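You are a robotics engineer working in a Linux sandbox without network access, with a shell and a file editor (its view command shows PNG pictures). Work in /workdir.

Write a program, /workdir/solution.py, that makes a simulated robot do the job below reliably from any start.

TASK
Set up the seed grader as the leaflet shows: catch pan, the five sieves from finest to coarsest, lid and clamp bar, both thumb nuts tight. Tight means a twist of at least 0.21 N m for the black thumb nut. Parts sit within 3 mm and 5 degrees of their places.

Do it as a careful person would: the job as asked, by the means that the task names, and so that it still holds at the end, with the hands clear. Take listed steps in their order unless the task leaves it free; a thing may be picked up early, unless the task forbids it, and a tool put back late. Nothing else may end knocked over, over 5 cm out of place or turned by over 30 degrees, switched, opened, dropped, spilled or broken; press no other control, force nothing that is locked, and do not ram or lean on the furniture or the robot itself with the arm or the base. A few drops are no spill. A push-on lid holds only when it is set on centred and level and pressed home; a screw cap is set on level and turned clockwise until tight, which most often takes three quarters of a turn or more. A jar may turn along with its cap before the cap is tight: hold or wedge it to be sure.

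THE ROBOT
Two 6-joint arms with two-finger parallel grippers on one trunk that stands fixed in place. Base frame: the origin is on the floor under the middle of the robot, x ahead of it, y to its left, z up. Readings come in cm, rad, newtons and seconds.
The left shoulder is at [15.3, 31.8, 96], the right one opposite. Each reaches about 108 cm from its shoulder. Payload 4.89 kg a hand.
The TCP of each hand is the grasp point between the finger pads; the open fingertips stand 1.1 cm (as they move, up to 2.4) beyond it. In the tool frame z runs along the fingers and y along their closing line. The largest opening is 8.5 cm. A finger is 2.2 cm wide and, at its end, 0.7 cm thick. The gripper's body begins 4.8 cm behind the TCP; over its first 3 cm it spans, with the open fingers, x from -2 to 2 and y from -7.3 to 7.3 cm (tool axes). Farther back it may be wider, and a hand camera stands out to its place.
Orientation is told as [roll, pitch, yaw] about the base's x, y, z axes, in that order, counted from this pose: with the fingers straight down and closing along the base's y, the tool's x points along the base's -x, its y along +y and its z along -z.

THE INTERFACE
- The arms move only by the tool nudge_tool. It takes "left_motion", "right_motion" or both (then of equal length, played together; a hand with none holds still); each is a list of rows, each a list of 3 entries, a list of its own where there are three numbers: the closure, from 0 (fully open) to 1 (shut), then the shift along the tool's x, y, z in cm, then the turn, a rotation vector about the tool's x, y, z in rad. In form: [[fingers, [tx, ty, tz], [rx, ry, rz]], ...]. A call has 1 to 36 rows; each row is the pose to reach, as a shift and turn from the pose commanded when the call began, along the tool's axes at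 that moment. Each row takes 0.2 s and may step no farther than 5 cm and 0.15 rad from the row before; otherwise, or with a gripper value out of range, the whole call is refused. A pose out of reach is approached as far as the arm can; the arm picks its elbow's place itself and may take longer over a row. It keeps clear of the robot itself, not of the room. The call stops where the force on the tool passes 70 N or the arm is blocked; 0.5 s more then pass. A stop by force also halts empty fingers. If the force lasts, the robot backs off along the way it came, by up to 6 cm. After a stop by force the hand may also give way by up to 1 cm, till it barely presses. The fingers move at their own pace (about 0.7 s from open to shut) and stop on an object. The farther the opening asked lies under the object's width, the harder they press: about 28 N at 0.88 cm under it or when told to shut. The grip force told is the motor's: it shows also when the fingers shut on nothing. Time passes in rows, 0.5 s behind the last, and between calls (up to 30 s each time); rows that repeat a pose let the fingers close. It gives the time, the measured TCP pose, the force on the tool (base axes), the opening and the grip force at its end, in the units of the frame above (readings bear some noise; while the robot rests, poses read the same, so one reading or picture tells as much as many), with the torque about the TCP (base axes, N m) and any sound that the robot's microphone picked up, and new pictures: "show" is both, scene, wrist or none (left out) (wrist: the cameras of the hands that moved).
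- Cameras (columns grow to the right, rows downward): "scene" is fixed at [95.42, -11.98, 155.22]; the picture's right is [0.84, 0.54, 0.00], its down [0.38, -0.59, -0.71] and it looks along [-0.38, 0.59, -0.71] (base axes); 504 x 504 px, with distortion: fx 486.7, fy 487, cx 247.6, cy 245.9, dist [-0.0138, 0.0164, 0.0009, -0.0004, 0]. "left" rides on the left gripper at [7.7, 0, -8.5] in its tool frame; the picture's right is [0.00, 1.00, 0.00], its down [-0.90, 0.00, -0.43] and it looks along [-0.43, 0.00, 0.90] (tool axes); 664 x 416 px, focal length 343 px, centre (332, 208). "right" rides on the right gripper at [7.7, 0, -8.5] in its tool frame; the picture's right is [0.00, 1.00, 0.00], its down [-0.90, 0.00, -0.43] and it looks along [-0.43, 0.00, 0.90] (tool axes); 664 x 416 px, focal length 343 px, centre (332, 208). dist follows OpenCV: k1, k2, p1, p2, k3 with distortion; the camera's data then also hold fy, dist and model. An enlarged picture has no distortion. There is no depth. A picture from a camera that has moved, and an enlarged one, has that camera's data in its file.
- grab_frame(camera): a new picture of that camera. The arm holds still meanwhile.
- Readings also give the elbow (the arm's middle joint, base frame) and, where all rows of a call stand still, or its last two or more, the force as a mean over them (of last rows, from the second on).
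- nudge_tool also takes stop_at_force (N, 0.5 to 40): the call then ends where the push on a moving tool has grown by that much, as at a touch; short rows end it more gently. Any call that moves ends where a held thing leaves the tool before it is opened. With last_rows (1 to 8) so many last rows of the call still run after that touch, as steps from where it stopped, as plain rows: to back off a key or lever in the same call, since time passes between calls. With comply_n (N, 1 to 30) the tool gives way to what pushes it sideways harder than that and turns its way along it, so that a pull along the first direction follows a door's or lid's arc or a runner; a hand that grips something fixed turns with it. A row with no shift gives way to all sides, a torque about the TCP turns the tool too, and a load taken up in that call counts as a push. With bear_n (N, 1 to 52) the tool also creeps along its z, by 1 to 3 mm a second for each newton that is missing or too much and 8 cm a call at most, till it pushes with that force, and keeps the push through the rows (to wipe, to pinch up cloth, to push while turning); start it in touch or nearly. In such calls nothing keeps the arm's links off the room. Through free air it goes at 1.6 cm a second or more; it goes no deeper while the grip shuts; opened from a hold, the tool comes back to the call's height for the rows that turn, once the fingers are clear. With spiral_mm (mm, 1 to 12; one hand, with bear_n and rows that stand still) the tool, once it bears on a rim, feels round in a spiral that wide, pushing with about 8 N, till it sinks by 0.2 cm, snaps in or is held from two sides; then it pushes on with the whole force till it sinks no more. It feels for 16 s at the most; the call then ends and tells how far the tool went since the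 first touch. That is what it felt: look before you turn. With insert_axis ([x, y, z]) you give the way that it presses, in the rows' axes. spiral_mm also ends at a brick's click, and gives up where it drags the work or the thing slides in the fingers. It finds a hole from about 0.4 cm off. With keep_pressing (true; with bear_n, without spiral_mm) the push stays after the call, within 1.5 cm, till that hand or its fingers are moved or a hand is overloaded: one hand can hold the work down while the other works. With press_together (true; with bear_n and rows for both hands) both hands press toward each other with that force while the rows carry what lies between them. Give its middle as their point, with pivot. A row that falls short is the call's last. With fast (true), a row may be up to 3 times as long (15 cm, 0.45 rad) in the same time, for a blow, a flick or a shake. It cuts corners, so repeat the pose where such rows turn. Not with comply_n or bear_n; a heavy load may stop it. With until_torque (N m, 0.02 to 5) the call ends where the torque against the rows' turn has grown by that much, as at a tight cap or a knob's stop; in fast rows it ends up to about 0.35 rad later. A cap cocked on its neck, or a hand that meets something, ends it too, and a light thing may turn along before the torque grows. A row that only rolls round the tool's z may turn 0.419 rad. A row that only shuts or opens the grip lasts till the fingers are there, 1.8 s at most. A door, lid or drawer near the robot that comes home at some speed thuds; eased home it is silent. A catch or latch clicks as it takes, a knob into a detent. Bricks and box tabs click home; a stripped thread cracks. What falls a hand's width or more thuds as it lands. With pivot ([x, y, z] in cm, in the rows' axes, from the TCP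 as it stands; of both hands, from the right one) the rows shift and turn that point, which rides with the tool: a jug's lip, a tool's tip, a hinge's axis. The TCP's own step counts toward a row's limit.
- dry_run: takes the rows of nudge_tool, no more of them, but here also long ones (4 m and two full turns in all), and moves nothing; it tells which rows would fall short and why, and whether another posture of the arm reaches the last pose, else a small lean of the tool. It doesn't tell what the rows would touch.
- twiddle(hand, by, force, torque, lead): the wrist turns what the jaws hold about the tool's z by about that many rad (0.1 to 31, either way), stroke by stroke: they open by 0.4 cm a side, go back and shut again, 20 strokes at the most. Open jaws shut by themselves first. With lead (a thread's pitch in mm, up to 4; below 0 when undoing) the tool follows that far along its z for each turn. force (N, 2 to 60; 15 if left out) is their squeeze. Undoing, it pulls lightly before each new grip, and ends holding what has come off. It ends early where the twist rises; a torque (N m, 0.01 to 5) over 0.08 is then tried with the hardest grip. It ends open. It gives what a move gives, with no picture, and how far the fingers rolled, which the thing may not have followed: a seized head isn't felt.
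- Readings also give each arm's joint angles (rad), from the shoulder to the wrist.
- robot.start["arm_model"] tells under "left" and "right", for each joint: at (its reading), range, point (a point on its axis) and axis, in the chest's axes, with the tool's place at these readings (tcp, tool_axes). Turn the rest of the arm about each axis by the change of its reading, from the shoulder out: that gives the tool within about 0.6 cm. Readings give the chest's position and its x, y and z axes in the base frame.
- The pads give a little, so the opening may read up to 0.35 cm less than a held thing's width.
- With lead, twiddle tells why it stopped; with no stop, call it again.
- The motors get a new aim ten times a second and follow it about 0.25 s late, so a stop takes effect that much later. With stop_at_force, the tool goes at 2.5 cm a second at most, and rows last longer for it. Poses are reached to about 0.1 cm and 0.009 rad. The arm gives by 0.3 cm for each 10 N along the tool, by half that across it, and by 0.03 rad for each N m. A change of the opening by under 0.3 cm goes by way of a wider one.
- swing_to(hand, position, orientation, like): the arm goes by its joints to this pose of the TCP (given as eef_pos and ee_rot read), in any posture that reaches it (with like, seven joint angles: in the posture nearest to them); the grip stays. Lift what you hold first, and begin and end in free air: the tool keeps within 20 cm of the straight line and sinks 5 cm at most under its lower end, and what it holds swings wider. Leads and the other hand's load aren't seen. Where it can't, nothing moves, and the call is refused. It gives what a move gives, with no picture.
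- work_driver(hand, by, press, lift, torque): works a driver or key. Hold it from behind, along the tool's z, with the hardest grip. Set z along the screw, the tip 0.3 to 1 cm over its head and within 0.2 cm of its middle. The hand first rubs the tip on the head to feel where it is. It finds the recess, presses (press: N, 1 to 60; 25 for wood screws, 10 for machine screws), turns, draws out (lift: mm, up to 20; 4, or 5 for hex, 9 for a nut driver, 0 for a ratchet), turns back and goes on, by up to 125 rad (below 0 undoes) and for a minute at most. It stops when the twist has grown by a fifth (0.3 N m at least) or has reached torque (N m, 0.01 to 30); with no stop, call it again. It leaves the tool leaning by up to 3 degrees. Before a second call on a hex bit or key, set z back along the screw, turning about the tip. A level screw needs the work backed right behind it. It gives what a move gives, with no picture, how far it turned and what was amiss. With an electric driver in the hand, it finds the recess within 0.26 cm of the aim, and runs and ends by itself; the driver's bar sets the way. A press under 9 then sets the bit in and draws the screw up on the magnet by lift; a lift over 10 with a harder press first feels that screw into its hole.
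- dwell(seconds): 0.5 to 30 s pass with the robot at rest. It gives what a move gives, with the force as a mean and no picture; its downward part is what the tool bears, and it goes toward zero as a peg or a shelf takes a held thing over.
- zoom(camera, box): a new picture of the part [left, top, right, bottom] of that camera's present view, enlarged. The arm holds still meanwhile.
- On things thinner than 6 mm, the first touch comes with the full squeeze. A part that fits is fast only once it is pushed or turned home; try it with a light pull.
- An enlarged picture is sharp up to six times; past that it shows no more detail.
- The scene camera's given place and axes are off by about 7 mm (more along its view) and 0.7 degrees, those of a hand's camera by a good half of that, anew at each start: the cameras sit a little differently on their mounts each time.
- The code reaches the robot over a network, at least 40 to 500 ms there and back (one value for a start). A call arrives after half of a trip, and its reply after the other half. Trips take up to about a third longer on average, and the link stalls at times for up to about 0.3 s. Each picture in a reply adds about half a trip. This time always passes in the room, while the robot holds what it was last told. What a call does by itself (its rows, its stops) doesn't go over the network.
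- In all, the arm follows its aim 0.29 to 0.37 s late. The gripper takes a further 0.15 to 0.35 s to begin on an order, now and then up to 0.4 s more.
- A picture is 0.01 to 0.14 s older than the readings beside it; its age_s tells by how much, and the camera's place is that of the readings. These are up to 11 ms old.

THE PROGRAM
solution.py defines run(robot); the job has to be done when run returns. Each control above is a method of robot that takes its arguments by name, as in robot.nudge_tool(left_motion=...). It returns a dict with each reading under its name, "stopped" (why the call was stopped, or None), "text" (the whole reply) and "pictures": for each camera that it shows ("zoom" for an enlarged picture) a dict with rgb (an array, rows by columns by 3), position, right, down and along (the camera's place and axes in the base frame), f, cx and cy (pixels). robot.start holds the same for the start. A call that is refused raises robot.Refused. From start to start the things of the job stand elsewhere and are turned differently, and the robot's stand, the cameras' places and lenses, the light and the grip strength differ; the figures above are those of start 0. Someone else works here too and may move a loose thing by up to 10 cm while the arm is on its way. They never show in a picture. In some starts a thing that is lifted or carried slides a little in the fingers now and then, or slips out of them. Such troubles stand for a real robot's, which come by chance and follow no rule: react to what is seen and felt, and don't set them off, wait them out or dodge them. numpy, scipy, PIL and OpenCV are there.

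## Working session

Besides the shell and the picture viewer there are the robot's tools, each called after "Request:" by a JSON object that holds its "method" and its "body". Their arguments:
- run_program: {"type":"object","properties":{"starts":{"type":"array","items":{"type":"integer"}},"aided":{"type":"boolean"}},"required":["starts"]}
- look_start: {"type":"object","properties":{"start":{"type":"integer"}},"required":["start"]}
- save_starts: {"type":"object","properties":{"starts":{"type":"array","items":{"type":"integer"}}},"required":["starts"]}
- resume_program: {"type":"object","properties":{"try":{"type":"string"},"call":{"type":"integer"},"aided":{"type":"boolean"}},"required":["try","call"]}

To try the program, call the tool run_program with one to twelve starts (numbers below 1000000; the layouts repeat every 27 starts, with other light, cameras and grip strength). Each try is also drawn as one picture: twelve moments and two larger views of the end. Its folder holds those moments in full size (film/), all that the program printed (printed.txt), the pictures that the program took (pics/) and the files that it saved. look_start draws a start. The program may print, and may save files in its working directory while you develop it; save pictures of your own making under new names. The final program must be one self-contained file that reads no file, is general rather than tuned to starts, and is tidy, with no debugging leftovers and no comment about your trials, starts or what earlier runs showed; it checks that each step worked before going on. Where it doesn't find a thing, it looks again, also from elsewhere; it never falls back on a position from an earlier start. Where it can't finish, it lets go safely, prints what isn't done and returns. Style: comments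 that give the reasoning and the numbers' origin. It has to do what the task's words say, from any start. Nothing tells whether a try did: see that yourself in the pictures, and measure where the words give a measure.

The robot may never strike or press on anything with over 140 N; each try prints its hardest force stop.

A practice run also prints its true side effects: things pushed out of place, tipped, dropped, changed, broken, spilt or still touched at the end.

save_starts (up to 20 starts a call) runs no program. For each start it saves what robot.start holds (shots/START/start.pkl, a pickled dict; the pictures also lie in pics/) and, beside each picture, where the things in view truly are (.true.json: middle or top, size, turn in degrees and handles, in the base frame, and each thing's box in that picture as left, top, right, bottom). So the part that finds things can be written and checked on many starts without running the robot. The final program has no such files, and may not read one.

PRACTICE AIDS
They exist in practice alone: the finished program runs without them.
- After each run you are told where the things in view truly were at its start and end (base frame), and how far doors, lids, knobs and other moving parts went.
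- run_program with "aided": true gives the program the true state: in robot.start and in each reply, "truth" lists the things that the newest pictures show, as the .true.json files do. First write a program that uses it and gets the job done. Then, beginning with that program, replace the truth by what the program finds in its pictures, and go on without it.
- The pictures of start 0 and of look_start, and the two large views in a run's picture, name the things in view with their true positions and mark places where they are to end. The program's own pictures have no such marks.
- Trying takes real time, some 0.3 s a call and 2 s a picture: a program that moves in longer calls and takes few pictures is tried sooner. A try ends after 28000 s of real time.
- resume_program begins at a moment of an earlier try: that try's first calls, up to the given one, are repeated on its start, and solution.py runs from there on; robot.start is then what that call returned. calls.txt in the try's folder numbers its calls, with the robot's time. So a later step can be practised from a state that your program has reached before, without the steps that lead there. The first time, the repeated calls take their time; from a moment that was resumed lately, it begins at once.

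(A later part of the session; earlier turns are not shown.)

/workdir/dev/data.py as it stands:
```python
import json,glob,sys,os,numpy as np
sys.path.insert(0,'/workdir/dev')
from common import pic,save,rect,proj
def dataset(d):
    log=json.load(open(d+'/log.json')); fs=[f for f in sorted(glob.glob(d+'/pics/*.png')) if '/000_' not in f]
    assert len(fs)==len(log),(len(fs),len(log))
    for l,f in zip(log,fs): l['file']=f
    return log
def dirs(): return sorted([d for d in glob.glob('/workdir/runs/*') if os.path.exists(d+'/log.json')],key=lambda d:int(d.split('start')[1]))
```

```bash
cd /workdir && cat src/80_job.py
```

```text
# ------------------------------------------------------------------------------------------
# The job
# ------------------------------------------------------------------------------------------
TOUCH = 4.0                     # a push that tells of contact; the readings' noise is under 1 N
BUMP = 7.0                      # a push that ends a move on which nothing should be met
SEATED = 0.28                   # a part that isn't home stands 0.6 cm or more too high
LEAD = 0.125 / (2 * np.pi)      # cm to the rad, of the rods' M8 thread
TIGHT = 0.33                    # N m: well over the 0.21 asked, under the 0.45 the pads can give
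PATIENCE = 6                    # mishaps with one part before the job is given up


def trial_offset(count, spacing, turnable):
    """A change of pose to feel for a hole: a sunflower spiral covers the ground evenly."""
    radius = spacing * np.sqrt(count)
    turn = turnable * min(radius, 0.12) / ROD_OFFSET * np.sin(1.7 * count)
    return np.append(radius * heading(2.4 * count), (0, 0, turn))


class Job:
    def __init__(self, robot):
        self.robot = robot
        self.hands = {side: Hand(robot, side) for side in SIDES}
        self.bench = Bench()
        self.eyes = Eyes(robot, self.hands, self.bench)
        self.middle = spot_in_view(self.eyes.view('scene'))[0]
        self.sides = sorted(SIDES, key=lambda side: norm(shoulder(side) - self.middle))
        self.lost = {}              # name: where a missing part was last known to be
        self.tight = []             # the nuts that have been felt to be tight

    def travel(self, hand, goal):
        """Takes the hand to a pose: quickly in the open, with care near things.

        A load is looked at after each leg.  If it has slid, the way ends there with False.
        """
        room, tool = self.bench.room(), hand.balls()

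        def clearance(poses):
            return room.clearance(hand.side, poses, tool)

        def along_leg(corner):
            return clearance(np.vstack([hand.aim, between(hand.aim, corner, 0.7, 0.04)]))

        def toll(points):
            return self.bench.carrying_toll(points) if hand.load else 1.0

        goal = np.append(goal[:5], posture(hand.side, goal).yaw)
        direct = along_leg(goal)
        if norm((goal - hand.aim) * POSE_WEIGHTS) < 4 and direct.min() > 0.8 * min(direct[[0, -1]]):
            corners = [goal]
        else:
            leaving, arriving = way_out(clearance, hand.aim), way_out(clearance, goal)
            way = leaving and arriving and find_way(hand.side, clearance, leaving[-1],
                                                    arriving[-1], toll)
            if not way:
                raise Trouble(f'the {hand.side} hand finds no free way to {goal[:3].round(1)}')
            corners = leaving[1:] + way + arriving[-2::-1]
        for corner in corners:
            start = hand.aim
            if along_leg(corner).min() > FREE - 0.2:
                hand.glide(corner)
            elif hand.creep(corner, BUMP):
                hand.creep(start, BUMP)
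                raise Trouble(f'the {hand.side} hand touched something on its way')
            if hand.load and self.eyes.load_has_slid(hand):
                return False
        return True

    def park(self, sides=SIDES):
        for side in sides:
            if norm(self.hands[side].aim - parking(side)) > 1:
                self.travel(self.hands[side], parking(side))

    def use(self, side):
        """Gives that hand, with the other one out of its way."""
        self.park([other for other in SIDES if other != side])
        return self.hands[side]

    def views_of(self, side, target, distance, lowest, count):
        """Takes the hand from one viewpoint to the next, giving its view from each."""
        poses = viewpoints(self.bench.room(), side, target, distance, lowest, count)
        for pose in sorted(poses, key=lambda pose: abs(pose[5] - self.hands[side].aim[5])):
            self.travel(self.use(side), pose)
            yield self.eyes.bench_view(side)

    def survey(self, side):
        """Looks the bench over with the scene camera and that hand's, and measures both mounts.

        Views from far and near and from all sides tell a shifted camera from a turned one.
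        """
        bench, views, found = self.bench, [], []

        def look(more):
            for view in more:
                views.append(view)
                found.extend(identify(view))
                # Under a stack the stand isn't known at first sight, only where it's expected.
                seen = bench.fitted and confirm(view, 'stand', bench.stand, 2.0)
                if seen:
                    found.append(('stand', seen))
            stands = best_agreed([seen for what, seen in found if what == 'stand'])
            if stands:
                bench.stand = place_of(stands[0])
            return bool(stands)

        self.park()
        self.hands[side].fingers(FULL_GAP)
        middle = bench.stand.at if look(self.eyes.scene_views()) else self.middle
        ahead = unit(middle * (1, 1, 0))
        for way in (1, -1):
            target = middle - 8 * ahead + way * 18 * SIDES[side] * np.cross(UP, ahead)
            look(self.views_of(side, target, 48, ROD_TOP + 10, 1))
        if not (bench.stand and look(self.views_of(side, bench.stand.at + 19 * UP, 21,
                                                   ROD_TOP + 6, 3))):
            raise Trouble('the stand is nowhere to be seen')
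        self.eyes.take_stock(views, found)

    def search(self, name):
        """Looks for a part round where it was last, then over the whole bench with each hand."""
        if name in self.lost:
            target = np.append(self.lost[name][:2], TABLE)
            for side in sorted(SIDES, key=lambda side: norm(self.hands[side].aim[:3] - target)):
                for view in self.views_of(side, target, 32, CRUISE + 6, 3):
                    if name in self.eyes.notice(view):
                        return
        for side in self.sides:
            self.survey(side)
            if name in self.bench.loose:
                return
        raise Trouble(f'the {name} is nowhere to be seen')

    def approach(self, name, relay_cost):
        """Brings a hand over the part, once more if it finds that the part has been moved."""
        bench = self.bench
        for _ in range(6):
            if name not in bench.loose:
                self.search(name)
            grip, spot = bench.plan(name, relay_cost)
            if grip.side not in self.eyes.mounts:
                self.survey(grip.side)
                continue
            hand, place = self.use(grip.side), bench.loose[name]
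            site = bench.site_on_bench(name, spot) if spot else bench.site_on_stand(name)
            pose = bench.site_on_bench(name, place).pose(grip, site.pose(grip, hand.aim[5])[5])
            self.travel(hand, shifted(pose, LOOK_LIFT * UP))
            hand.fingers(open_gap(site.shape))
            if name not in self.eyes.notice(self.eyes.bench_view(hand.side)):
                self.lost[name] = bench.loose.pop(name).at
            elif norm(bench.loose[name].at - place.at) < 0.7:
                return hand, spot, bench.site_on_bench(name, bench.loose[name]).pose(grip, pose[5])
        raise Trouble(f'the {name} is never where it was last seen')

    def grasp(self, hand, name, pose):
        """Lowers the open fingers round the part, takes it and lifts it."""
        shape, above = shape_of(name), shifted(pose, LOOK_LIFT * UP)
        if norm((above - hand.aim) * POSE_WEIGHTS) > 0.3:
            self.travel(hand, above)
        touched = hand.creep(pose, TOUCH)
        if not touched:
            hand.fingers(shape.width - 1)
        if (touched or abs(hand.gap - shape.width) > 0.35
                or not self.eyes.take_in_hand(hand, name, self.bench.loose[name])):
            hand.fingers(open_gap(shape))
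            hand.creep(above, BUMP)
            raise Trouble(f'the fingers did not get round the {name}')
        self.lost[name] = self.bench.loose.pop(name).at
        if hand.creep(above, BUMP):
            raise Trouble(f'the {name} caught on something as it was lifted')

    def set_down(self, hand, site):
        """Carries the load to its site and lets it go there, once it has gone all the way down."""
        self.eyes.load_has_slid(hand)
        for _ in range(8):
            home = hand.bringing(site.place.at, site.pose(hand.grip(), hand.aim[5])[5])
            if self.travel(hand, shifted(home, site.lifts[1] * UP)):
                self.feel_home(hand, home, site.depth)
                return self.let_go(hand)
        raise Trouble(f'the {hand.load.name} keeps sliding in the fingers')

    def feel_home(self, hand, home, depth):
        """Lowers the load to `home`, where it sits `depth` deep in a rim or on a rod.

        The bar's holes leave less play than the arm's error, so where the load stands up, it is
        lifted a little and tried close by.  Rubbing it about would drag the stand along.
        """
        name, start = hand.load.name, hand.aim
        middle, spacing, count = home, 0.075, 0
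        hand.creep(shifted(home, (depth + HOVER / 2) * UP), TOUCH, 0.25)
        for _ in range(90):
            hand.creep_to_height(home[2] - 0.4, TOUCH, 0.12)
            height = hand.pose[2] - home[2]
            if abs(height) < SEATED:
                return
            if not 0 < height < depth + 0.4:
                break
            count = count % 30 + 1
            if height < depth - 0.4:    # it has gone in part of the way: go on finely from here
                middle, spacing, count, depth = hand.aim, 0.03, 1, height
            trial = middle + trial_offset(count, spacing, shape_of(name) is BAR)
            trial[2] = hand.aim[2] + 0.3
            hand.creep(trial, TOUCH, 0.12)
            hand.ease()
        hand.creep_to_height(start[2], 2 * BUMP)
        raise Trouble(f'the {name} stops {height:.1f} cm above its place')

    def let_go(self, hand):
        shape, hand.load = shape_of(hand.load.name), None
        hand.ease()
        hand.fingers(open_gap(shape))

    def put_back(self, hand):
        """Puts the load on the bench, so that it can be taken anew."""
        name = hand.load.name
        sites = [self.bench.site_on_bench(name, spot) for spot in self.bench.free_spots(name)]
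        if not sites:
            raise Trouble(f'there is no room to put the {name} down')
        site = max(sites, key=lambda site: site.rate([hand.grip()])[0]
                   - 0.01 * norm(site.place.at - hand.aim[:3]))
        self.set_down(hand, site)
        self.bench.loose[name] = site.place

    def inspect(self, hand, name):
        """Looks whether a part is on its seat, now that the fingers have left it."""
        poses = viewpoints(self.bench.room(), hand.side, self.bench.seat(name).at, 21,
                           ROD_TOP + 6, 4)
        for pose in sorted(poses, key=lambda pose: abs(pose[5] - hand.aim[5])):
            self.travel(hand, pose)
            if self.eyes.off_its_seat(self.eyes.view(hand.side), name) is not None:
                return
        print(f'The {name} went home by feel, but does not show there.')

    def fit_part(self, name):
        """Takes a part to its seat, by way of a spot on the bench if it has to be held anew."""
        for relay_cost in (0.25, 1.0, np.inf):
            hand, spot, pose = self.approach(name, relay_cost)
            self.grasp(hand, name, pose)
            if spot is None:
                break
            self.set_down(hand, self.bench.site_on_bench(name, spot))
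            self.bench.loose[name] = spot
        self.set_down(hand, self.bench.site_on_stand(name))
        self.bench.fitted[name] = PARTS[name].level
        self.inspect(hand, name)

    def tighten(self, name):
        """Runs a nut down its thread, stroke by stroke, till the wrist feels that it is tight.

        The hand has to lean to reach the rods, so it can't just roll: it swings round the rod.
        """
        bench, site, grips = self.bench, self.bench.site_on_stand(name), grips_for(NUT)
        known = [grip.side in self.eyes.mounts for grip in grips]
        grip = grips[(site.rate(grips) + 0.3 * np.array(known)).argmax()]
        if grip.side not in self.eyes.mounts:
            self.survey(grip.side)
        hand, (start, angle) = self.use(grip.side), bench.site_on_stand(name).stroke(grip)
        self.travel(hand, shifted(start, site.lifts[1] * UP))
        hand.fingers(open_gap(NUT))
        if hand.creep(start, TOUCH, 0.2):
            raise Trouble(f'the fingers did not get round the {name}')
        off = self.eyes.off_its_seat(self.eyes.view(hand.side), name)
        if off is not None:
            hand.creep(shifted(start, off), TOUCH, 0.05)
        while bench.fitted[name] > NUT_HOME - 0.35:
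            hand.fingers(NUT.width - 1)
            if abs(hand.gap - NUT.width) > 0.35:
                hand.fingers(open_gap(NUT))
                self.lost[name] = bench.seat(name).at
                del bench.fitted[name]
                raise Trouble(f'the {name} is not on its rod')
            hand.ease()
            start = hand.aim
            # 0.06 cm down is a push of 2 N, which makes the thread take.
            end = start - (0, 0, LEAD * angle + 0.06, 0, 0, angle)
            stiff = hand.play(between(shifted(start, -0.06 * UP), end, 1, 0.06), until_torque=0.25)
            twist = 0.0
            while stiff and hand.aim[5] > end[5] and twist < TIGHT:
                hand.play([hand.aim - (0, 0, 0, 0, 0, 0.05)] * 4)
                twist = hand.twist()
            sunk = LEAD * (start[5] - hand.aim[5])
            bench.fitted[name] -= sunk
            hand.fingers(open_gap(NUT))
            if twist >= TIGHT:
                if bench.fitted[name] > NUT_HOME + SEATED:
                    raise Trouble(f'the {name} jams before it is down on the bar')
                self.tight.append(name)
                return self.inspect(hand, name)
            if hand.creep(shifted(start, -sunk * UP), BUMP):
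                raise Trouble(f'the open fingers touched something at the {name}')
        raise Trouble(f'the {name} does not get tight')

    def steps_left(self):
        return ([(self.fit_part, name) for name in PARTS if name not in self.bench.fitted]
                + [(self.tighten, name) for name in NUTS if name not in self.tight])

    def work(self):
        """Goes through the steps.  After a mishap the bench is looked over afresh."""
        for side, hand in self.hands.items():
            hand.glide(parking(side))
        mishaps, sure = 0, False
        while self.steps_left() and mishaps < PATIENCE:
            try:
                for hand in self.hands.values():
                    if hand.load:
                        self.put_back(hand)
                if not sure:
                    self.survey(self.sides[mishaps // 2 % 2])
                    sure = True
                step, name = self.steps_left()[0]
                step(name)
                mishaps = 0
            except (Trouble, self.robot.Refused) as trouble:
                print(f'Mishap: {trouble}.')
                mishaps, sure = mishaps + 1, False
                if isinstance(trouble, Slip):
                    self.lost[trouble.name] = trouble.at

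    def leave(self):
        """Stands down whatever is still held, clears the hands and says how far the job got."""
        for side, hand in self.hands.items():
            try:
                if hand.load:
                    hand.creep_to_height(TABLE, TOUCH)
                    self.let_go(hand)
                self.park([side])
            except (Trouble, self.robot.Refused) as trouble:
                print(f'Mishap: {trouble}.')
                hand.creep_to_height(parking(side)[2], BUMP)
        for step, name in self.steps_left():
            print(f'Not done: the {name} is not {"tight" if step == self.tighten else "in place"}.')
        if not self.steps_left():
            print('The grader is set up and both nuts are tight.')


def run(robot):
    job = Job(robot)
    try:
        job.work()
    finally:
        job.leave()
```

```bash
cd /workdir && cat src/50_see.py src/60_find.py
```

```text
# ------------------------------------------------------------------------------------------
# Measuring in pictures: the known edges of a part are laid onto the edges that a picture shows
# ------------------------------------------------------------------------------------------
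class View:
    """A picture without distortion, its camera, and what the robot hides of it."""

    def __init__(self, camera, picture, body, mount):
        self.camera, self.rgb = camera, np.asarray(picture['rgb'], np.float32)
        # cx and cy count from the picture's corner, OpenCV from the first pixel's middle.
        self.f, self.centre = picture['f'], np.array([picture['cx'], picture['cy']]) - 0.5
        self.given = np.array([picture[key] for key in ('position', 'right', 'down', 'along')])
        self.body, self.blurs = body, {}
        self.remount(mount)

    def remount(self, mount):
        """Corrects the camera's given place by a shift and a turn in its own axes."""
        self.eye = self.given[0] + mount[:3] @ self.given[1:]
        self.axes = turned(mount[3:]).T @ self.given[1:]
        self.cover = None

    def hide(self, more):
        """Counts more balls among what blocks the view."""
        self.body, self.cover = np.vstack([self.body, *more]), None

    def depth(self, points):
        return np.maximum((points - self.eye) @ self.axes[2], 0.1)

    def project(self, points):
        across = (points - self.eye) @ self.axes[:2].T
        return self.centre + self.f * across / self.depth(points)[..., None]

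    def rays(self, pixels):
        return unit((pixels - self.centre) / self.f @ self.axes[:2] + self.axes[2])

    def shows(self, points):
        """Which of the points lie in the picture and not behind the robot."""
        if self.cover is None:
            self.cover = np.full(self.rgb.shape[:2], 1e3, np.float32)
            depth = self.depth(self.body[:, :3])
            rim = heading(np.arange(12) * np.pi / 6) @ self.axes
            for ball, far in sorted(zip(self.body, depth), key=lambda pair: -pair[1]):
                if far > ball[3] + 1:
                    outline = self.project(ball[:3] + (ball[3] + 0.15) * rim)
                    cv2.fillConvexPoly(self.cover, outline.astype(np.int32), far - ball[3])
        pixels = np.array(self.project(points), np.float32, ndmin=3)
        cover = cv2.remap(self.cover, pixels, None, cv2.INTER_NEAREST)
        return cover.reshape(points.shape[:-1]) > self.depth(points)

    def sample(self, pixels, blur=0.0):
        """The colours at a table of pixels, from the picture blurred by about that many."""
        level = max(round(2 * np.log2(max(blur, 0.1))), -2)
        if level not in self.blurs:
            self.blurs[level] = cv2.GaussianBlur((self.rgb / 255) ** 2.2, None, 2 ** (level / 2))
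        return cv2.remap(self.blurs[level], np.float32(pixels), None, cv2.INTER_LINEAR,
                         borderMode=cv2.BORDER_REPLICATE)


def circle(radius, height, count, x=0.0):
    """An edge, as rows of a point and the way it runs there: anticlockwise seen from above."""
    angles = (np.arange(count) + 0.5) * 2 * np.pi / count
    return np.stack([radius * heading(angles) + (x, 0, height), heading(angles + np.pi / 2)], 1)


def line(start, end, count):
    points = np.linspace(start, end, 2 * count + 1)[1::2]
    return np.stack([points, np.tile(unit(points[1] - points[0]), (count, 1))], 1)


def oblong(half, height, counts):
    corners = [(sx * half[0], sy * half[1], height)
               for sx, sy in ((-1, -1), (1, -1), (1, 1), (-1, 1), (-1, -1))]
    return np.vstack([line(corners[i], corners[i + 1], counts[i % 2]) for i in range(4)])


def facing(edge, eye, sign=1):
    """That part of an edge whose wall faces the eye, or with sign -1 faces away."""
    return edge[sign * dot(np.cross(edge[:, 1], UP), eye - edge[:, 0]) > 0]


def rounded(core, radius, eye):
    """The outline of a rod or a rounded edge, given its core."""
    aside = unit(np.cross(core[:, 1], eye - core[:, 0]))
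    return np.stack([core[:, 0] + radius * aside, core[:, 1]], 1)


def edges_of(shape, eye):
    """The edges of a part that show from `eye`, both in the part's own frame."""
    if shape is DISH:
        edges = [circle(3.9, 3.2, 60), circle(3.7, 3.2, 48), facing(circle(3.9, 0.6, 36), eye)]
    elif shape is LID:
        edges = [circle(3.9, 0.8, 60), facing(circle(1.38, 2.3, 36), eye, -1),
                 facing(circle(1.4, 0.9, 36), eye)]
    elif shape is NUT:
        edges = [circle(1.4, 1.9, 36), circle(0.41, 1.9, 20), facing(circle(1.5, 0.6, 20), eye)]
    elif shape is BAR:
        edges = [oblong(np.subtract(BAR_HALF, 0.03), 1.2, (24, 8))]
        edges += [circle(0.5, 1.2, 16, x) for x in (-ROD_OFFSET, ROD_OFFSET)]
    else:
        edges = [circle(radius, 5.0, 48) for radius in (3.63, 4.3)]
        core = np.subtract(BASE_HALF, 0.45)
        edges += [rounded(facing(oblong(core, 3.95, (16, 10)), eye, -1), 0.45, eye),
                  rounded(facing(oblong(core, 0.45, (16, 10)), eye), 0.45, eye)]
        for x in (-ROD_OFFSET, ROD_OFFSET):
            foot, neck = (x, 0, 12.0), (x, 0, 22.0)
            edges += [rounded(line(*ends, 8), ROD_RADIUS, eye) for ends in ((foot, neck), (neck, foot))]
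            edges += [circle(0.33, ROD_TOP - TABLE, 12, x)]
    return edges


# A part's place and axes as one picture has them.  support: how well the picture bears the
# edges out, 0 for clutter and near 1 at best; points, normals, pixels: the edges as found.
Sighting = namedtuple('Sighting', 'at axes support view points normals pixels')

# Steps in hue count double: shadows, wood grain and wire mesh change only the brightness.
COLOUR_AXES = np.float32([[1, 1, 1], [2.4, -2.4, 0], [1.4, 1.4, -2.8]]).T / 3
FAINT = 0.06                    # a slope, as a share of the brightness, that counts as half an edge


def trace(view, shape, at, axes):
    """The edge points in view: in the part's frame, as pixels, and their normals there."""
    edges = np.vstack(edges_of(shape, (view.eye - at) @ axes))
    seen = view.shows(at + edges[:, 0] @ axes.T)
    local, ways = edges[seen, 0], edges[seen, 1]
    pixels = view.project(at + local @ axes.T)
    along = unit(view.project(at + (local + 0.01 * ways) @ axes.T) - pixels)
    return local, pixels, along[:, ::-1] * (1, -1), seen.mean()


def slopes(view, pixels, normals, offsets, blur):
    """How steeply the colour changes across and along the edges, at offsets across them."""
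    centres = pixels[:, None] + offsets[:, None] * normals[:, None]
    across = max(blur, 0.6) * normals[:, None]
    along = 1.5 * across[..., ::-1] * (1, -1)
    a, b, c, d = (view.sample(centres + i * across + j * along, blur) @ COLOUR_AXES
                  for i in (-1, 1) for j in (-1, 1))
    brightness = (a + b + c + d)[..., 0].mean(1, keepdims=True) + 0.1
    return norm(a + b - c - d) / brightness, norm(a - b + c - d) / brightness / 1.5


def agreement(across, along):
    """1 on a clear edge that runs as it should, -1 on one that crosses it, 0 on none."""
    return (across ** 2 - along ** 2) / (across ** 2 + along ** 2 + FAINT ** 2)


def fit(view, shape, at, axes, freedoms):
    """Lays a part's edges onto the picture; None if too little of it is in view.

    Each of `freedoms` is a shift and a turn by which the part may lie off `at` and `axes`, either
    way.  All their combinations are tried on ever finer grids, since the nearest edge is often
    the wrong one; least squares then give the last fraction of a pixel.
    """
    freedoms = np.array(freedoms, float)
    trials = grid(*[np.linspace(-1, 1, 13)] * len(freedoms))
    gone, span = np.zeros(len(freedoms)), np.inf        # span: pixels searched either way
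    while True:
        local, pixels, normals, share = trace(view, shape, at, axes)
        if share < (0.3 if shape is STAND else 0.45):       # a stack hides the stand's ring
            return None
        arms = local @ axes.T
        rates = np.stack([dot(view.project(at + arms + 0.01 * (way[:3] + np.cross(way[3:], arms)))
                              - pixels, normals) for way in freedoms], 1) / 0.01
        _, gains, mixes = np.linalg.svd(rates / np.sqrt(len(rates)), full_matrices=False)
        span = min(span / 3, gains[0])
        if span > 1.8:
            # What hardly shows, as a move along the line of sight, stays open till it does.
            moves = trials * (span / np.maximum(gains, span)) @ mixes
            moves = moves[abs(gone + moves).max(1) < 1.2]
            step = max(span / 12, 0.3)
            index = np.rint(moves @ rates.T / step).astype(int)
            most = abs(index).max()
            merit = agreement(*slopes(view, pixels, normals, step * np.arange(-most, most + 1),
                                      span / 9))
            move = moves[merit[np.arange(len(pixels)), index + most].sum(1).argmax()]
        else:
            offsets = np.linspace(-1.6, 1.6, 33)
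            across, along = slopes(view, pixels, normals, offsets, 0.7)
            peaks = np.arange(len(pixels)), across.argmax(1)
            found, merit = offsets[peaks[1]], agreement(across[peaks], along[peaks])
            good = (abs(found) < 1.55) & (merit > 0.3)
            move = np.zeros(len(freedoms))
            for _ in range(4):
                weighted = rates.T * good * merit / (1 + ((rates @ move - found) / 0.6) ** 2)
                move = np.linalg.solve(weighted @ rates + np.eye(len(move)), weighted @ found)
        gone = gone + move
        at, axes = at + move @ freedoms[:, :3], turned(move @ freedoms[:, 3:]) @ axes
        if span <= 1.8:
            support = (merit / (1 + (rates @ move - found) ** 4)).mean()
            return Sighting(at, axes, support, view, local[good], normals[good],
                            (pixels + found[:, None] * normals)[good])


def on_bench(shape, reach):
    """The freedoms of a part that lies flat, somewhere within `reach`."""
    ways = np.diag([reach, reach, 0, 0, 0, reach / 8])
    return ways[[0, 1, 5] if shape in (BAR, STAND) else [0, 1]]


def place_of(sighting):
    return Place(sighting.at, np.arctan2(sighting.axes[1, 0], sighting.axes[0, 0]))


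def reconcile(sightings):
    """The cameras' mounts that make their pictures agree, and the places that follow.

    `sightings` lists, for each name, that thing as seen from different places.
    """
    views = {seen.view for row in sightings.values() for seen in row}
    cameras = sorted({view.camera for view in views})
    # The stated errors of the mounts: 0.7 cm and 0.7 degrees, a good half of that on a hand.
    errors = np.outer([1 if camera == 'scene' else 0.55 for camera in cameras],
                      np.repeat([0.7, 0.012], 3)).ravel()

    def unpack(values):
        places = [Place(np.array([x, y, TABLE]), yaw)
                  for x, y, yaw in values[len(errors):].reshape(-1, 3)]
        return dict(zip(cameras, values[:len(errors)].reshape(-1, 6))), dict(zip(sightings, places))

    def misfits(values):
        mounts, places = unpack(values)
        result = [values[:len(errors)] / errors]
        for view in views:
            view.remount(mounts[view.camera])
        for name, row in sightings.items():
            at, yaw = places[name]
            result.append([(yaw - place_of(row[0]).yaw) / 0.02])    # round parts show no yaw
            axes = turned(yaw * UP)
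            for seen in row:
                way = np.sign(seen.axes[:, 0] @ axes[:, 0])         # both ends look alike
                pixels = seen.view.project(at + seen.points * (way, way, 1) @ axes.T)
                result.append(dot(pixels - seen.pixels, seen.normals))
        return np.concatenate(result)

    values = np.concatenate([0 * errors] + [(*row[0].at[:2], place_of(row[0]).yaw)
                                            for row in sightings.values()])
    for pixels in (3.0, 0.4):           # misfits beyond these count for less
        values = least_squares(misfits, values, x_scale='jac', loss='soft_l1', f_scale=pixels,
                               max_nfev=10).x
    misfits(values)
    return unpack(values)


# ------------------------------------------------------------------------------------------
# Finding things in pictures
# ------------------------------------------------------------------------------------------
MAP_STEP = 0.25                 # cm to a pixel of the maps that are searched

# The support below which a sighting is clutter.  Shapes are sought in this order, as the
# stand's ring and the lid could pass for a dish, and the lid's knob for a nut.
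LEAST_SUPPORT = {STAND: 0.42, LID: 0.66, BAR: 0.57, DISH: 0.42, NUT: 0.58}
HUES = {'red sieve': 6, 'orange sieve': 25, 'yellow sieve': 45, 'green sieve': 117,
        'blue sieve': 217}
GREY = 0.27                     # steel that mirrors the bench stays below this saturation


def likely_places(view, shape, middle, reach):
    """Places within `reach` of `middle` where the picture has edges like the part's top face.

    The picture is redrawn as a map at the height of that face, where its outline has the same
    size all over.  Edge directions are doubled, so it's all one which side is the brighter.
    """
    height = 0.8 if shape is LID else shape.height
    steps = np.arange(-reach - shape.radius, reach + shape.radius, MAP_STEP)
    points = grid(middle[0] + steps, middle[1] + steps, [TABLE + height])
    points = points.reshape(len(steps), len(steps), 3)
    blur = 0.4 * MAP_STEP * view.f / norm(view.eye - middle)
    colours = np.sqrt(view.sample(view.project(points), blur)) @ COLOUR_AXES
    dx, dy = (cv2.Sobel(colours, -1, *order) for order in ((0, 1), (1, 0)))
    weight = view.shows(points) / (dot(dx, dx) + dot(dy, dy) + 0.02)
    field = [(dot(dx, dx) - dot(dy, dy)) * weight, 2 * dot(dx, dy) * weight]

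    edges = np.vstack(edges_of(shape, 100 * UP))
    edges = edges[abs(edges[:, 0, 2] - height) < 0.1]
    size = int(shape.radius / MAP_STEP) + 2
    yaws = np.radians(np.arange(0, 180, 4 if shape is BAR else 180))
    matches = []
    for yaw in yaws:
        at, way = (edges @ turned(yaw * UP).T).transpose(1, 2, 0)
        cells = tuple(np.rint(at[:2] / MAP_STEP).astype(int) + size)
        matches.append(0)
        for part, values in zip(field, (way[1] ** 2 - way[0] ** 2, -2 * way[0] * way[1])):
            kernel = np.zeros((2 * size + 1,) * 2, np.float32)
            np.add.at(kernel, cells, values / len(edges))
            matches[-1] += cv2.filter2D(part, -1, kernel)
    match, which = np.max(matches, 0), np.argmax(matches, 0)
    peaks = np.argwhere((match == cv2.dilate(match, np.ones((9, 9)))) & (match > 0.45))
    peaks = sorted(map(tuple, peaks), key=lambda cell: -match[cell])[:5 if shape is STAND else 14]
    turns = np.radians(np.arange(0, 180, 10 if shape is STAND else 180))
    return [Place(points[cell] - height * UP, yaws[which[cell]] + turn)
            for cell in peaks for turn in turns]


def colour_of(seen, radius, height):
    """Median hue (degrees), saturation and brightness on a circle about a part's axis."""
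    points = seen.at + circle(radius, height, 36)[:, 0] @ seen.axes.T
    points = points[seen.view.shows(points) | ~seen.view.shows(points).any()]
    colours = seen.view.sample(seen.view.project(points)[None])[0] ** (1 / 2.2) + 1e-3
    brightness = colours.max(1, keepdims=True)
    middle = np.median(colours / brightness, 0) * np.median(brightness)
    return cv2.cvtColor(np.float32([[middle]]), cv2.COLOR_RGB2HSV)[0, 0]


def kind_of(shape, seen, rigour=1.0):
    """What a sighting shows, if its edges and colours are right for that shape; else None."""
    if seen is None or seen.support < rigour * LEAST_SUPPORT[shape]:
        return None
    if shape is DISH:
        hue, saturation, _ = colour_of(seen, 3.7, 2.2)
        if saturation < GREY:
            return 'catch pan'
        return min(HUES, key=lambda name: abs(wrap(hue - HUES[name], 360)))
    if shape is LID:                    # a dark knob on a white plate
        plate, knob = colour_of(seen, 3.2, 0.8), colour_of(seen, 0.9, 2.4)
        return 'lid' if plate[1] < GREY and knob[2] < 0.88 * plate[2] else None
    if shape is NUT:                    # black, with a still darker hole
        hole, top = colour_of(seen, 0.15, 1.9), colour_of(seen, 1.0, 1.9)
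        return 'nut' if top[1] < GREY and hole[2] < 0.7 * top[2] else None
    return 'clamp bar' if shape is BAR else 'stand'


def kind(name):
    """The two nuts look alike."""
    return 'nut' if name.endswith('nut') else name


def spot_in_view(view):
    """The middle of the part of the bench that a view takes in, and that part's radius."""
    ray = view.rays(np.array(view.rgb.shape[1::-1]) / 2)
    distance = (view.eye[2] - TABLE) / max(-ray[2], 0.3)
    return view.eye + distance * ray, min(0.65 * distance * view.rgb.shape[1] / view.f, 45.0)


def confirm(view, name, place, reach):
    """The sighting of a thing near where it is known to lie, or None."""
    shape = shape_of(name)
    seen = fit(view, shape, place.at, turned(place.yaw * UP), on_bench(shape, reach))
    return seen if kind_of(shape, seen, 0.75) == kind(name) else None


def identify(view):
    """Kind and sighting of each thing that the view shows on the bench."""
    found = []
    for shape in LEAST_SUPPORT:
        fits = [fit(view, shape, at, turned(yaw * UP), on_bench(shape, 0.7))
                for at, yaw in likely_places(view, shape, *spot_in_view(view))]
        for seen in sorted(filter(None, fits), key=lambda seen: -seen.support):
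            what = kind_of(shape, seen)
            if what and not any(overlap(what, seen.at, other, place_of(sighting))
                                for other, sighting in found):
                found.append((what, seen))
    return found


def overlap(name, at, other, place):
    """Whether a thing at `at` would have its middle within another, or the other way round."""
    away = abs((at - place.at) @ turned(place.yaw * UP))[:2]
    if shape_of(other) in (BAR, STAND):
        return (away < (BAR_HALF if shape_of(other) is BAR else BASE_HALF)).all()
    return norm(away) < min(max(shape_of(name).radius, shape_of(other).radius), DISH.radius)


def shape_of(name):
    return {'stand': STAND, 'nut': NUT}.get(name) or PARTS[name].shape


def printed_points(views):
    """Points well above the bench that two of the views share, triangulated from features."""
    sift, features = cv2.SIFT_create(contrastThreshold=0.02), []
    for view in views:
        keys, codes = sift.detectAndCompute(np.uint8(view.rgb.mean(2)), None)
        if len(keys) > 1:
            features.append((view.eye, view.rays(cv2.KeyPoint_convert(keys)), codes))
    points = []
    for (a, a_rays, a_codes), (b, b_rays, b_codes) in combinations(features, 2):
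        for best, second in cv2.BFMatcher().knnMatch(a_codes, b_codes, k=2):
            u, v = a_rays[best.queryIdx], b_rays[best.trainIdx]
            if best.distance < 0.85 * second.distance and u @ v < 0.99 and norm(a - b) > 5:
                s, t = np.linalg.lstsq(np.column_stack([u, -v]), b - a, rcond=None)[0]
                # The cameras' directions are good to about a degree.
                if min(s, t) > 14 and norm(a + s * u - b - t * v) < 0.015 * max(s, t):
                    points.append((t * (a + s * u) + s * (b + t * v)) / (s + t))
    points = np.reshape(points, (-1, 3))
    return points[(points[:, 2] > TABLE + 1) & (points[:, 2] < TABLE + LEAFLET_HEIGHT)]


def find_leaflet(views):
    """A box round the leaflet: the leaning sheet on which most of the points lie, or None."""
    points = printed_points(views) - TABLE * UP
    if len(points) < 25:
        return None
    best = (0,)
    for back in heading(np.radians(np.arange(360))):
        feet = points @ back - points[:, 2] * np.tan(LEAFLET_LEAN)
        votes = np.exp(-(feet - feet[:, None]) ** 2).sum(1)
        if votes.max() > best[0]:
            best = (votes.max(), back, feet, feet[votes.argmax()])
    votes, back, feet, foot = best
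    if votes < 20:
        return None
    along = np.cross(back, UP)
    spread = points[abs(feet - foot) < 1.2] @ along
    middles = np.median(spread) + np.arange(-20, 20.5, 0.5)
    counts = (abs(spread - middles[:, None]) < LEAFLET_WIDTH / 2).sum(1)
    middles = middles[counts >= counts.max() - 1]       # all that the points leave open
    slope = np.cos(LEAFLET_LEAN) * UP + np.sin(LEAFLET_LEAN) * back
    axes = np.column_stack([along, np.cross(slope, along), slope])
    length = LEAFLET_HEIGHT / np.cos(LEAFLET_LEAN)
    # The box reaches from 0.5 cm before the sheet to 14 cm behind it, where its prop stands.
    centre = TABLE * UP + foot * back + axes @ (middles.mean(), 6.75, length / 2)
    return centre, axes, ((LEAFLET_WIDTH + np.ptp(middles)) / 2, 7.25, length / 2 + 0.5)
```

```bash
cd /workdir && cat dev/debug.py dev/lib.py dev/show.sh dev/one.py; ls runs | tail -20
```

```text
# ---- development wrapper ----
import time, json, traceback, functools
np.set_printoptions(precision=2, suppress=True, linewidth=200)
_L = open('dbg.txt', 'w'); _T = {}; _J = [None]; _S = []
def _p(*a): print(_J[0].robot._n - 1, *a, file=_L, flush=True)
def _wrap(cls, name, after):
    f = getattr(cls, name)
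    def g(self, *a, **k):
        r = f(self, *a, **k); after(self, r, *a, **k); return r
    setattr(cls, name, g)
def _play(h, r, poses, **o):
    l = h.reply
    extra = [x for x in l['text'].split('\n') if x and not x.startswith(('left_', 'right_', 'chest', 'time_s', 'left joints', 'right joints', 'stop', 'hardest'))]
    _p('   ', h.side[0], 't', l['time_s'], len(poses), h.pose, 'e', (h.pose - h.aim)[:3], 'F', h.read('force'), 'T', h.read('wrist_torque'), 'g', h.gap, o or '', (r or '')[:110], extra or '')
_op = Hand.play
def _play2(h, poses, **o):
    try: return _op(h, poses, **o)
    finally: _play(h, h.reply['stopped'], poses, **o)
Hand.play = _play2
_V = []
def _view(e, v, camera, box=None):
    _V.append(dict(truth=_T.get('last'), n=e.robot._n - 1, cam=camera, zoom=bool(box), poses={k: h.pose.tolist() for k, h in e.hands.items()}, gaps={k: h.gap for k, h in e.hands.items()},
                   mount=e.mounts.get(camera, np.zeros(6)).tolist(), load={k: h.load and [h.load.name, h.load.at.tolist(), h.load.axes.tolist()] for k, h in e.hands.items()},
                   stand=e.bench.stand and [*e.bench.stand.at, e.bench.stand.yaw], fitted=list(e.bench.fitted), loose={n: [*p.at, p.yaw] for n, p in e.bench.loose.items()}))
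    json.dump(_V, open('views.json', 'w'), default=float)
_wrap(Eyes, 'view', _view)
def _stock(e, r, views, found):
    b = e.bench
    _p('STOCK', len(views), 'stand', b.stand.at, np.degrees(b.stand.yaw).round(2), {k: np.append(m[:3], np.degrees(m[3:])) for k, m in e.mounts.items()})
    _p('   ', {n: p.at[:2] for n, p in b.loose.items()}); _p('    leaflet', [(c, a[:, 0], np.array(h)) for c, a, h in b.tall])
    _S.append('stock %d %s %.1f' % (len(b.loose), b.stand.at[:2], np.degrees(b.stand.yaw)))
_wrap(Eyes, 'take_stock', _stock)
_wrap(Eyes, 'notice', lambda e, r, v: _p('notice', {n: e.bench.loose[n].at[:2] for n in r}))
def _true(name, near):
    c = [t for t in _T['last'] if kind(name) in t['name'] and ('lid' in t['name']) == (name == 'lid')]
    return min(c, key=lambda t: norm(np.array(t['centre']) - near)) if c else None
_om = Eyes.load_has_slid
def _ml(e, h):
    a, A = h.load_at(h.pose); _F.clear()
    try: r = _om(e, h); return r
    finally:
        b, B = h.load_at(h.pose); Y = turned(h.aim[5] * UP); t = _true(h.load.name, b)
        if norm(a - b) > 1e-6: _S.append('slid%.2f' % norm(a - b))
        _p('LOAD', h.load.name, (b - a) @ Y, np.degrees(Rotation.from_matrix(B @ A.T).as_rotvec() @ Y)[1].round(1), 'sup', np.array([f.support if f else -1 for f in _F]), 'TRUE-est', t and ((np.array(t['centre']) - b - B[:, 2] * shape_of(h.load.name).height / 2) @ Y, t['tilt']))
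Eyes.load_has_slid = _ml
_F = []; _ofit = fit
def fit(*a):
    r = _ofit(*a); _F.append(r); del _F[:-4]; return r
_wrap(Eyes, 'take_in_hand', lambda e, r, h, n, p: _p('TAKE', n, r, _F[-1] and (_F[-1].at - p.at, round(_F[-1].support, 2))))
def _seat(e, r, v, n):
    f = _F[-1]; b = e.bench; t = _true(n, b.seat(n).at); ts = _true('stand', b.stand.at)
    v.hide([part_balls(shape_of(k), b.seat(k).at, turned(b.stand.yaw * UP)) for k in b.fitted])
    s = fit(v, STAND, b.stand.at, turned(b.stand.yaw * UP), on_bench(STAND, 0.6))
    _p('SEAT', n, r, f and round(f.support, 2), 'true', t and np.array(t['centre']) - b.seat(n).at - shape_of(n).height / 2 * UP, t and t['tilt'],
       'stand', s and (s.at - b.stand.at, np.degrees(place_of(s).yaw - b.stand.yaw).round(1), round(s.support, 2)), 'true', ts and (np.array(ts['centre'][:2]) - b.stand.at[:2], round(wrap(ts['yaw'] - np.degrees(b.stand.yaw), 180), 1)))
_wrap(Eyes, 'off_its_seat', _seat)
_ofh = Job.feel_home
def _fh(j, h, home, depth):
    n0, name = j.robot._n, h.load.name
    try: _ofh(j, h, home, depth)
    finally:
        _p('HOME', name, depth, j.robot._n - n0, h.pose - home)
        if j.robot._n - n0 > 2: _S.append('(%d)' % (j.robot._n - n0))
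Job.feel_home = _fh
_ot = Job.tighten
def _ti(j, name):
    _p('TIGHTEN', name)
    try: _ot(j, name)
    finally: _S.append('T%.2f' % j.bench.fitted.get(name, 0))
Job.tighten = _ti
def _plan(b, r, name, *a):
    _p('PLAN', name, r[0].side, round(np.degrees(r[0].pitch)), r[0].offset, r[1]); _S.append('%s:%s%d%s' % (name[:3], r[0].side[0], round(np.degrees(r[0].pitch)), '*' if r[1] else ''))
_wrap(Bench, 'plan', _plan)
_oi = Job.__init__
def _init(j, robot): _J[0] = j; _oi(j, robot)
Job.__init__ = _init
def _tr(t, *a): t.args = a; _p('TROUBLE', *a); _S.append('!')
Trouble.__init__ = _tr
_run = run
def run(robot):
    for nm in ('grab_frame', 'zoom'):
        def g(f=getattr(robot, nm), **k):
            r = f(**k); _T['last'] = [{q: t.get(q) for q in ('name', 'centre', 'yaw', 'tilt', 'foot_top_z')} for t in r.get('truth', [])]; return r
        setattr(robot, nm, g)
    try: _run(robot)
    except Exception: _p(traceback.format_exc()); print(traceback.format_exc()[-150:])
    print(*_S, '| fitted', len(_J[0].bench.fitted), 'cpu', round(time.process_time()))
import os; os.environ['OMP_NUM_THREADS']=os.environ['OPENBLAS_NUM_THREADS']='1'
import sys; sys.path.insert(0,'/workdir/dev')
from data import *
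import time,pickle
exec(''.join(open(f).read() for f in sorted(glob.glob('/workdir/src/*.py'))))
def body_of(poses,gaps):
    out=[]
    for k in SIDES:
        c,r=robot_balls(k,np.array(poses[k]),gripper_balls(round(min(gaps[k],8.5),1))); out.append(np.column_stack([c[0],r]))
    return np.vstack(out)
def view_of(l,mount=np.zeros(6)): return View(l['cam'],pic(l['file']),body_of(l['poses'],l['gaps']),mount)
def things(T):
    out={}
    for t in sorted(T,key=lambda t:t['centre'][1]):
        n=t['name']; p=Place(np.array([*t['centre'][:2],TABLE]),np.radians(t['yaw']))
        if 'lid' in n: n='lid'
        if 'nut' in n: n='second nut' if 'first nut' in out else 'first nut'
        if 'stand' in n: n='stand'
        if n in PARTS or n=='stand': out[n]=p
    return out
def shp(n): return STAND if n=='stand' else PARTS[n].shape
def draw(view,sights,k=2):
    im=cv2.resize(view.rgb.astype(np.uint8),None,fx=k,fy=k,interpolation=cv2.INTER_CUBIC)
    for n,s in sights:
        for p in s.pixels: cv2.circle(im,tuple(int(round(x)) for x in (p+.5)*k-.5),1,(255,0,255),-1)
        cv2.putText(im,'%s %.2f'%(n[:6],s.support),tuple(int(x*k) for x in view.project(s.at)),0,0.5,(0,255,255),2)
    return im
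def logged(d):
    L=json.load(open(d+'/views.json'))
    fs=sorted([f for f in glob.glob(d+'/pics/*.png') if '/000_' not in f],key=lambda f:int(os.path.basename(f).split('_')[0]))
    if len(fs)!=len(L): print('count',d,len(fs),len(L)); L=L[:len(fs)]
    for l,f in zip(L,fs):
        l['file']=f; l['d']=d
        ld=l['load'].get(l['cam']); l['held']=None
        if ld:
            p=np.array(l['poses'][l['cam']]); l['held']=(ld[0],p[:3]+tool_axes(p)@ld[1],tool_axes(p)@np.array(ld[2]),p)
    return L
def lview(l): return view_of(l,np.array(l['mount']))
def overlay(view,shape,at,axes,k=1,im=None,col=(255,0,255)):
    if im is None: im=cv2.resize(view.rgb.astype(np.uint8),None,fx=k,fy=k,interpolation=cv2.INTER_CUBIC)
    for p in trace(view,shape,at,axes)[1]: cv2.circle(im,tuple(int(round(x)) for x in (p+.5)*k-.5),1,col,-1)
    return im
np.set_printoptions(precision=2,suppress=True,linewidth=200)
def bench_of(l):
    b=Bench(); b.stand=Place(np.array(l['stand'][:3]),l['stand'][3]); b.loose={n:Place(np.array(p[:3]),p[3]) for n,p in l['loose'].items()}
    b.fitted={n:PARTS[n].level for n in l['fitted']}; b.area=np.array([[0,-100],[200,-100],[200,100],[0,100.]]); return b
def tool_of(l):
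    ld=l['load'][l['cam']]; sh=shp(ld[0]); return np.vstack([gripper_balls(sh.width),part_balls(sh,np.array(ld[1]),np.array(ld[2]))])
def true_bench(s):
    T={}
    for f in glob.glob(f'/workdir/shots/{s}/pics/*.true.json'):
        j=json.load(open(f))
        for t in (j if isinstance(j,list) else j['things']): T[(t['name'],tuple(t['centre']))]=t
    P=things(list(T.values())); b=Bench(); b.stand=P.pop('stand'); b.loose=P; return b
#!/bin/sh
# show.sh RUN FROM TO [width]
awk -v a=$2 -v b=$3 '$1>=a && $1<=b' /workdir/runs/$1/dbg.txt | sed "s/array//g; s/np.float..//g; s/{'stop_at_force': \([0-9]*\).0}/saf\1/; s/  */ /g; s/\[ /[/g; s/ (right hand)//; s/ (left hand)//" | cut -c1-${4:-165}
np.set_printoptions(precision=2,suppress=True,linewidth=200)
def run(robot):
    h=Hand(robot,'left'); h.opening=2.2; f=open('dbg.txt','w')
    r=robot.grab_frame(camera='left')
    print([x for x in r['truth'] if 'nut' in x['name'] or 'stand' in x['name']],file=f)
    def t(tag):
        T=h.reply['truth']
        print(tag,np.degrees(h.pose[5]).round(1),'F',h.read('force'),'T',h.read('wrist_torque'),h.gap,h.read('finger_force'),[(x['centre'][2],x['yaw']) for x in T if 'stand' in x['name'] or 'nut' in x['name']],(h.reply['stopped'] or '')[:150],[x for x in h.reply['text'].split('\n') if not x.startswith(('left','right','chest','time_s','hardest','stop'))],file=f,flush=True)
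    for k in range(2):
        s=h.aim
        h.play(between(s,s-(0,0,0,0,0,1.0),1,.06),until_torque=.25); t('stop')
        for i in range(12):
            h.play([h.aim-(0,0,0,0,0,.05)]*4); t('step')
            if i%3==2: h.rest(3); t('  rest')
        h.fingers(4.6); t('open'); h.creep(s,7); h.fingers(0); t('shut')
    print(h.reply['text'],file=f)
018_start21
018_start25
019_start2
020_start0
020_start1
020_start16
021_start1
021_start12
021_start16
021_start2
021_start3
021_start5
022_start1
023_start3
024_start3
025_start1
025_start12
025_start2
025_start5
026_start1
```

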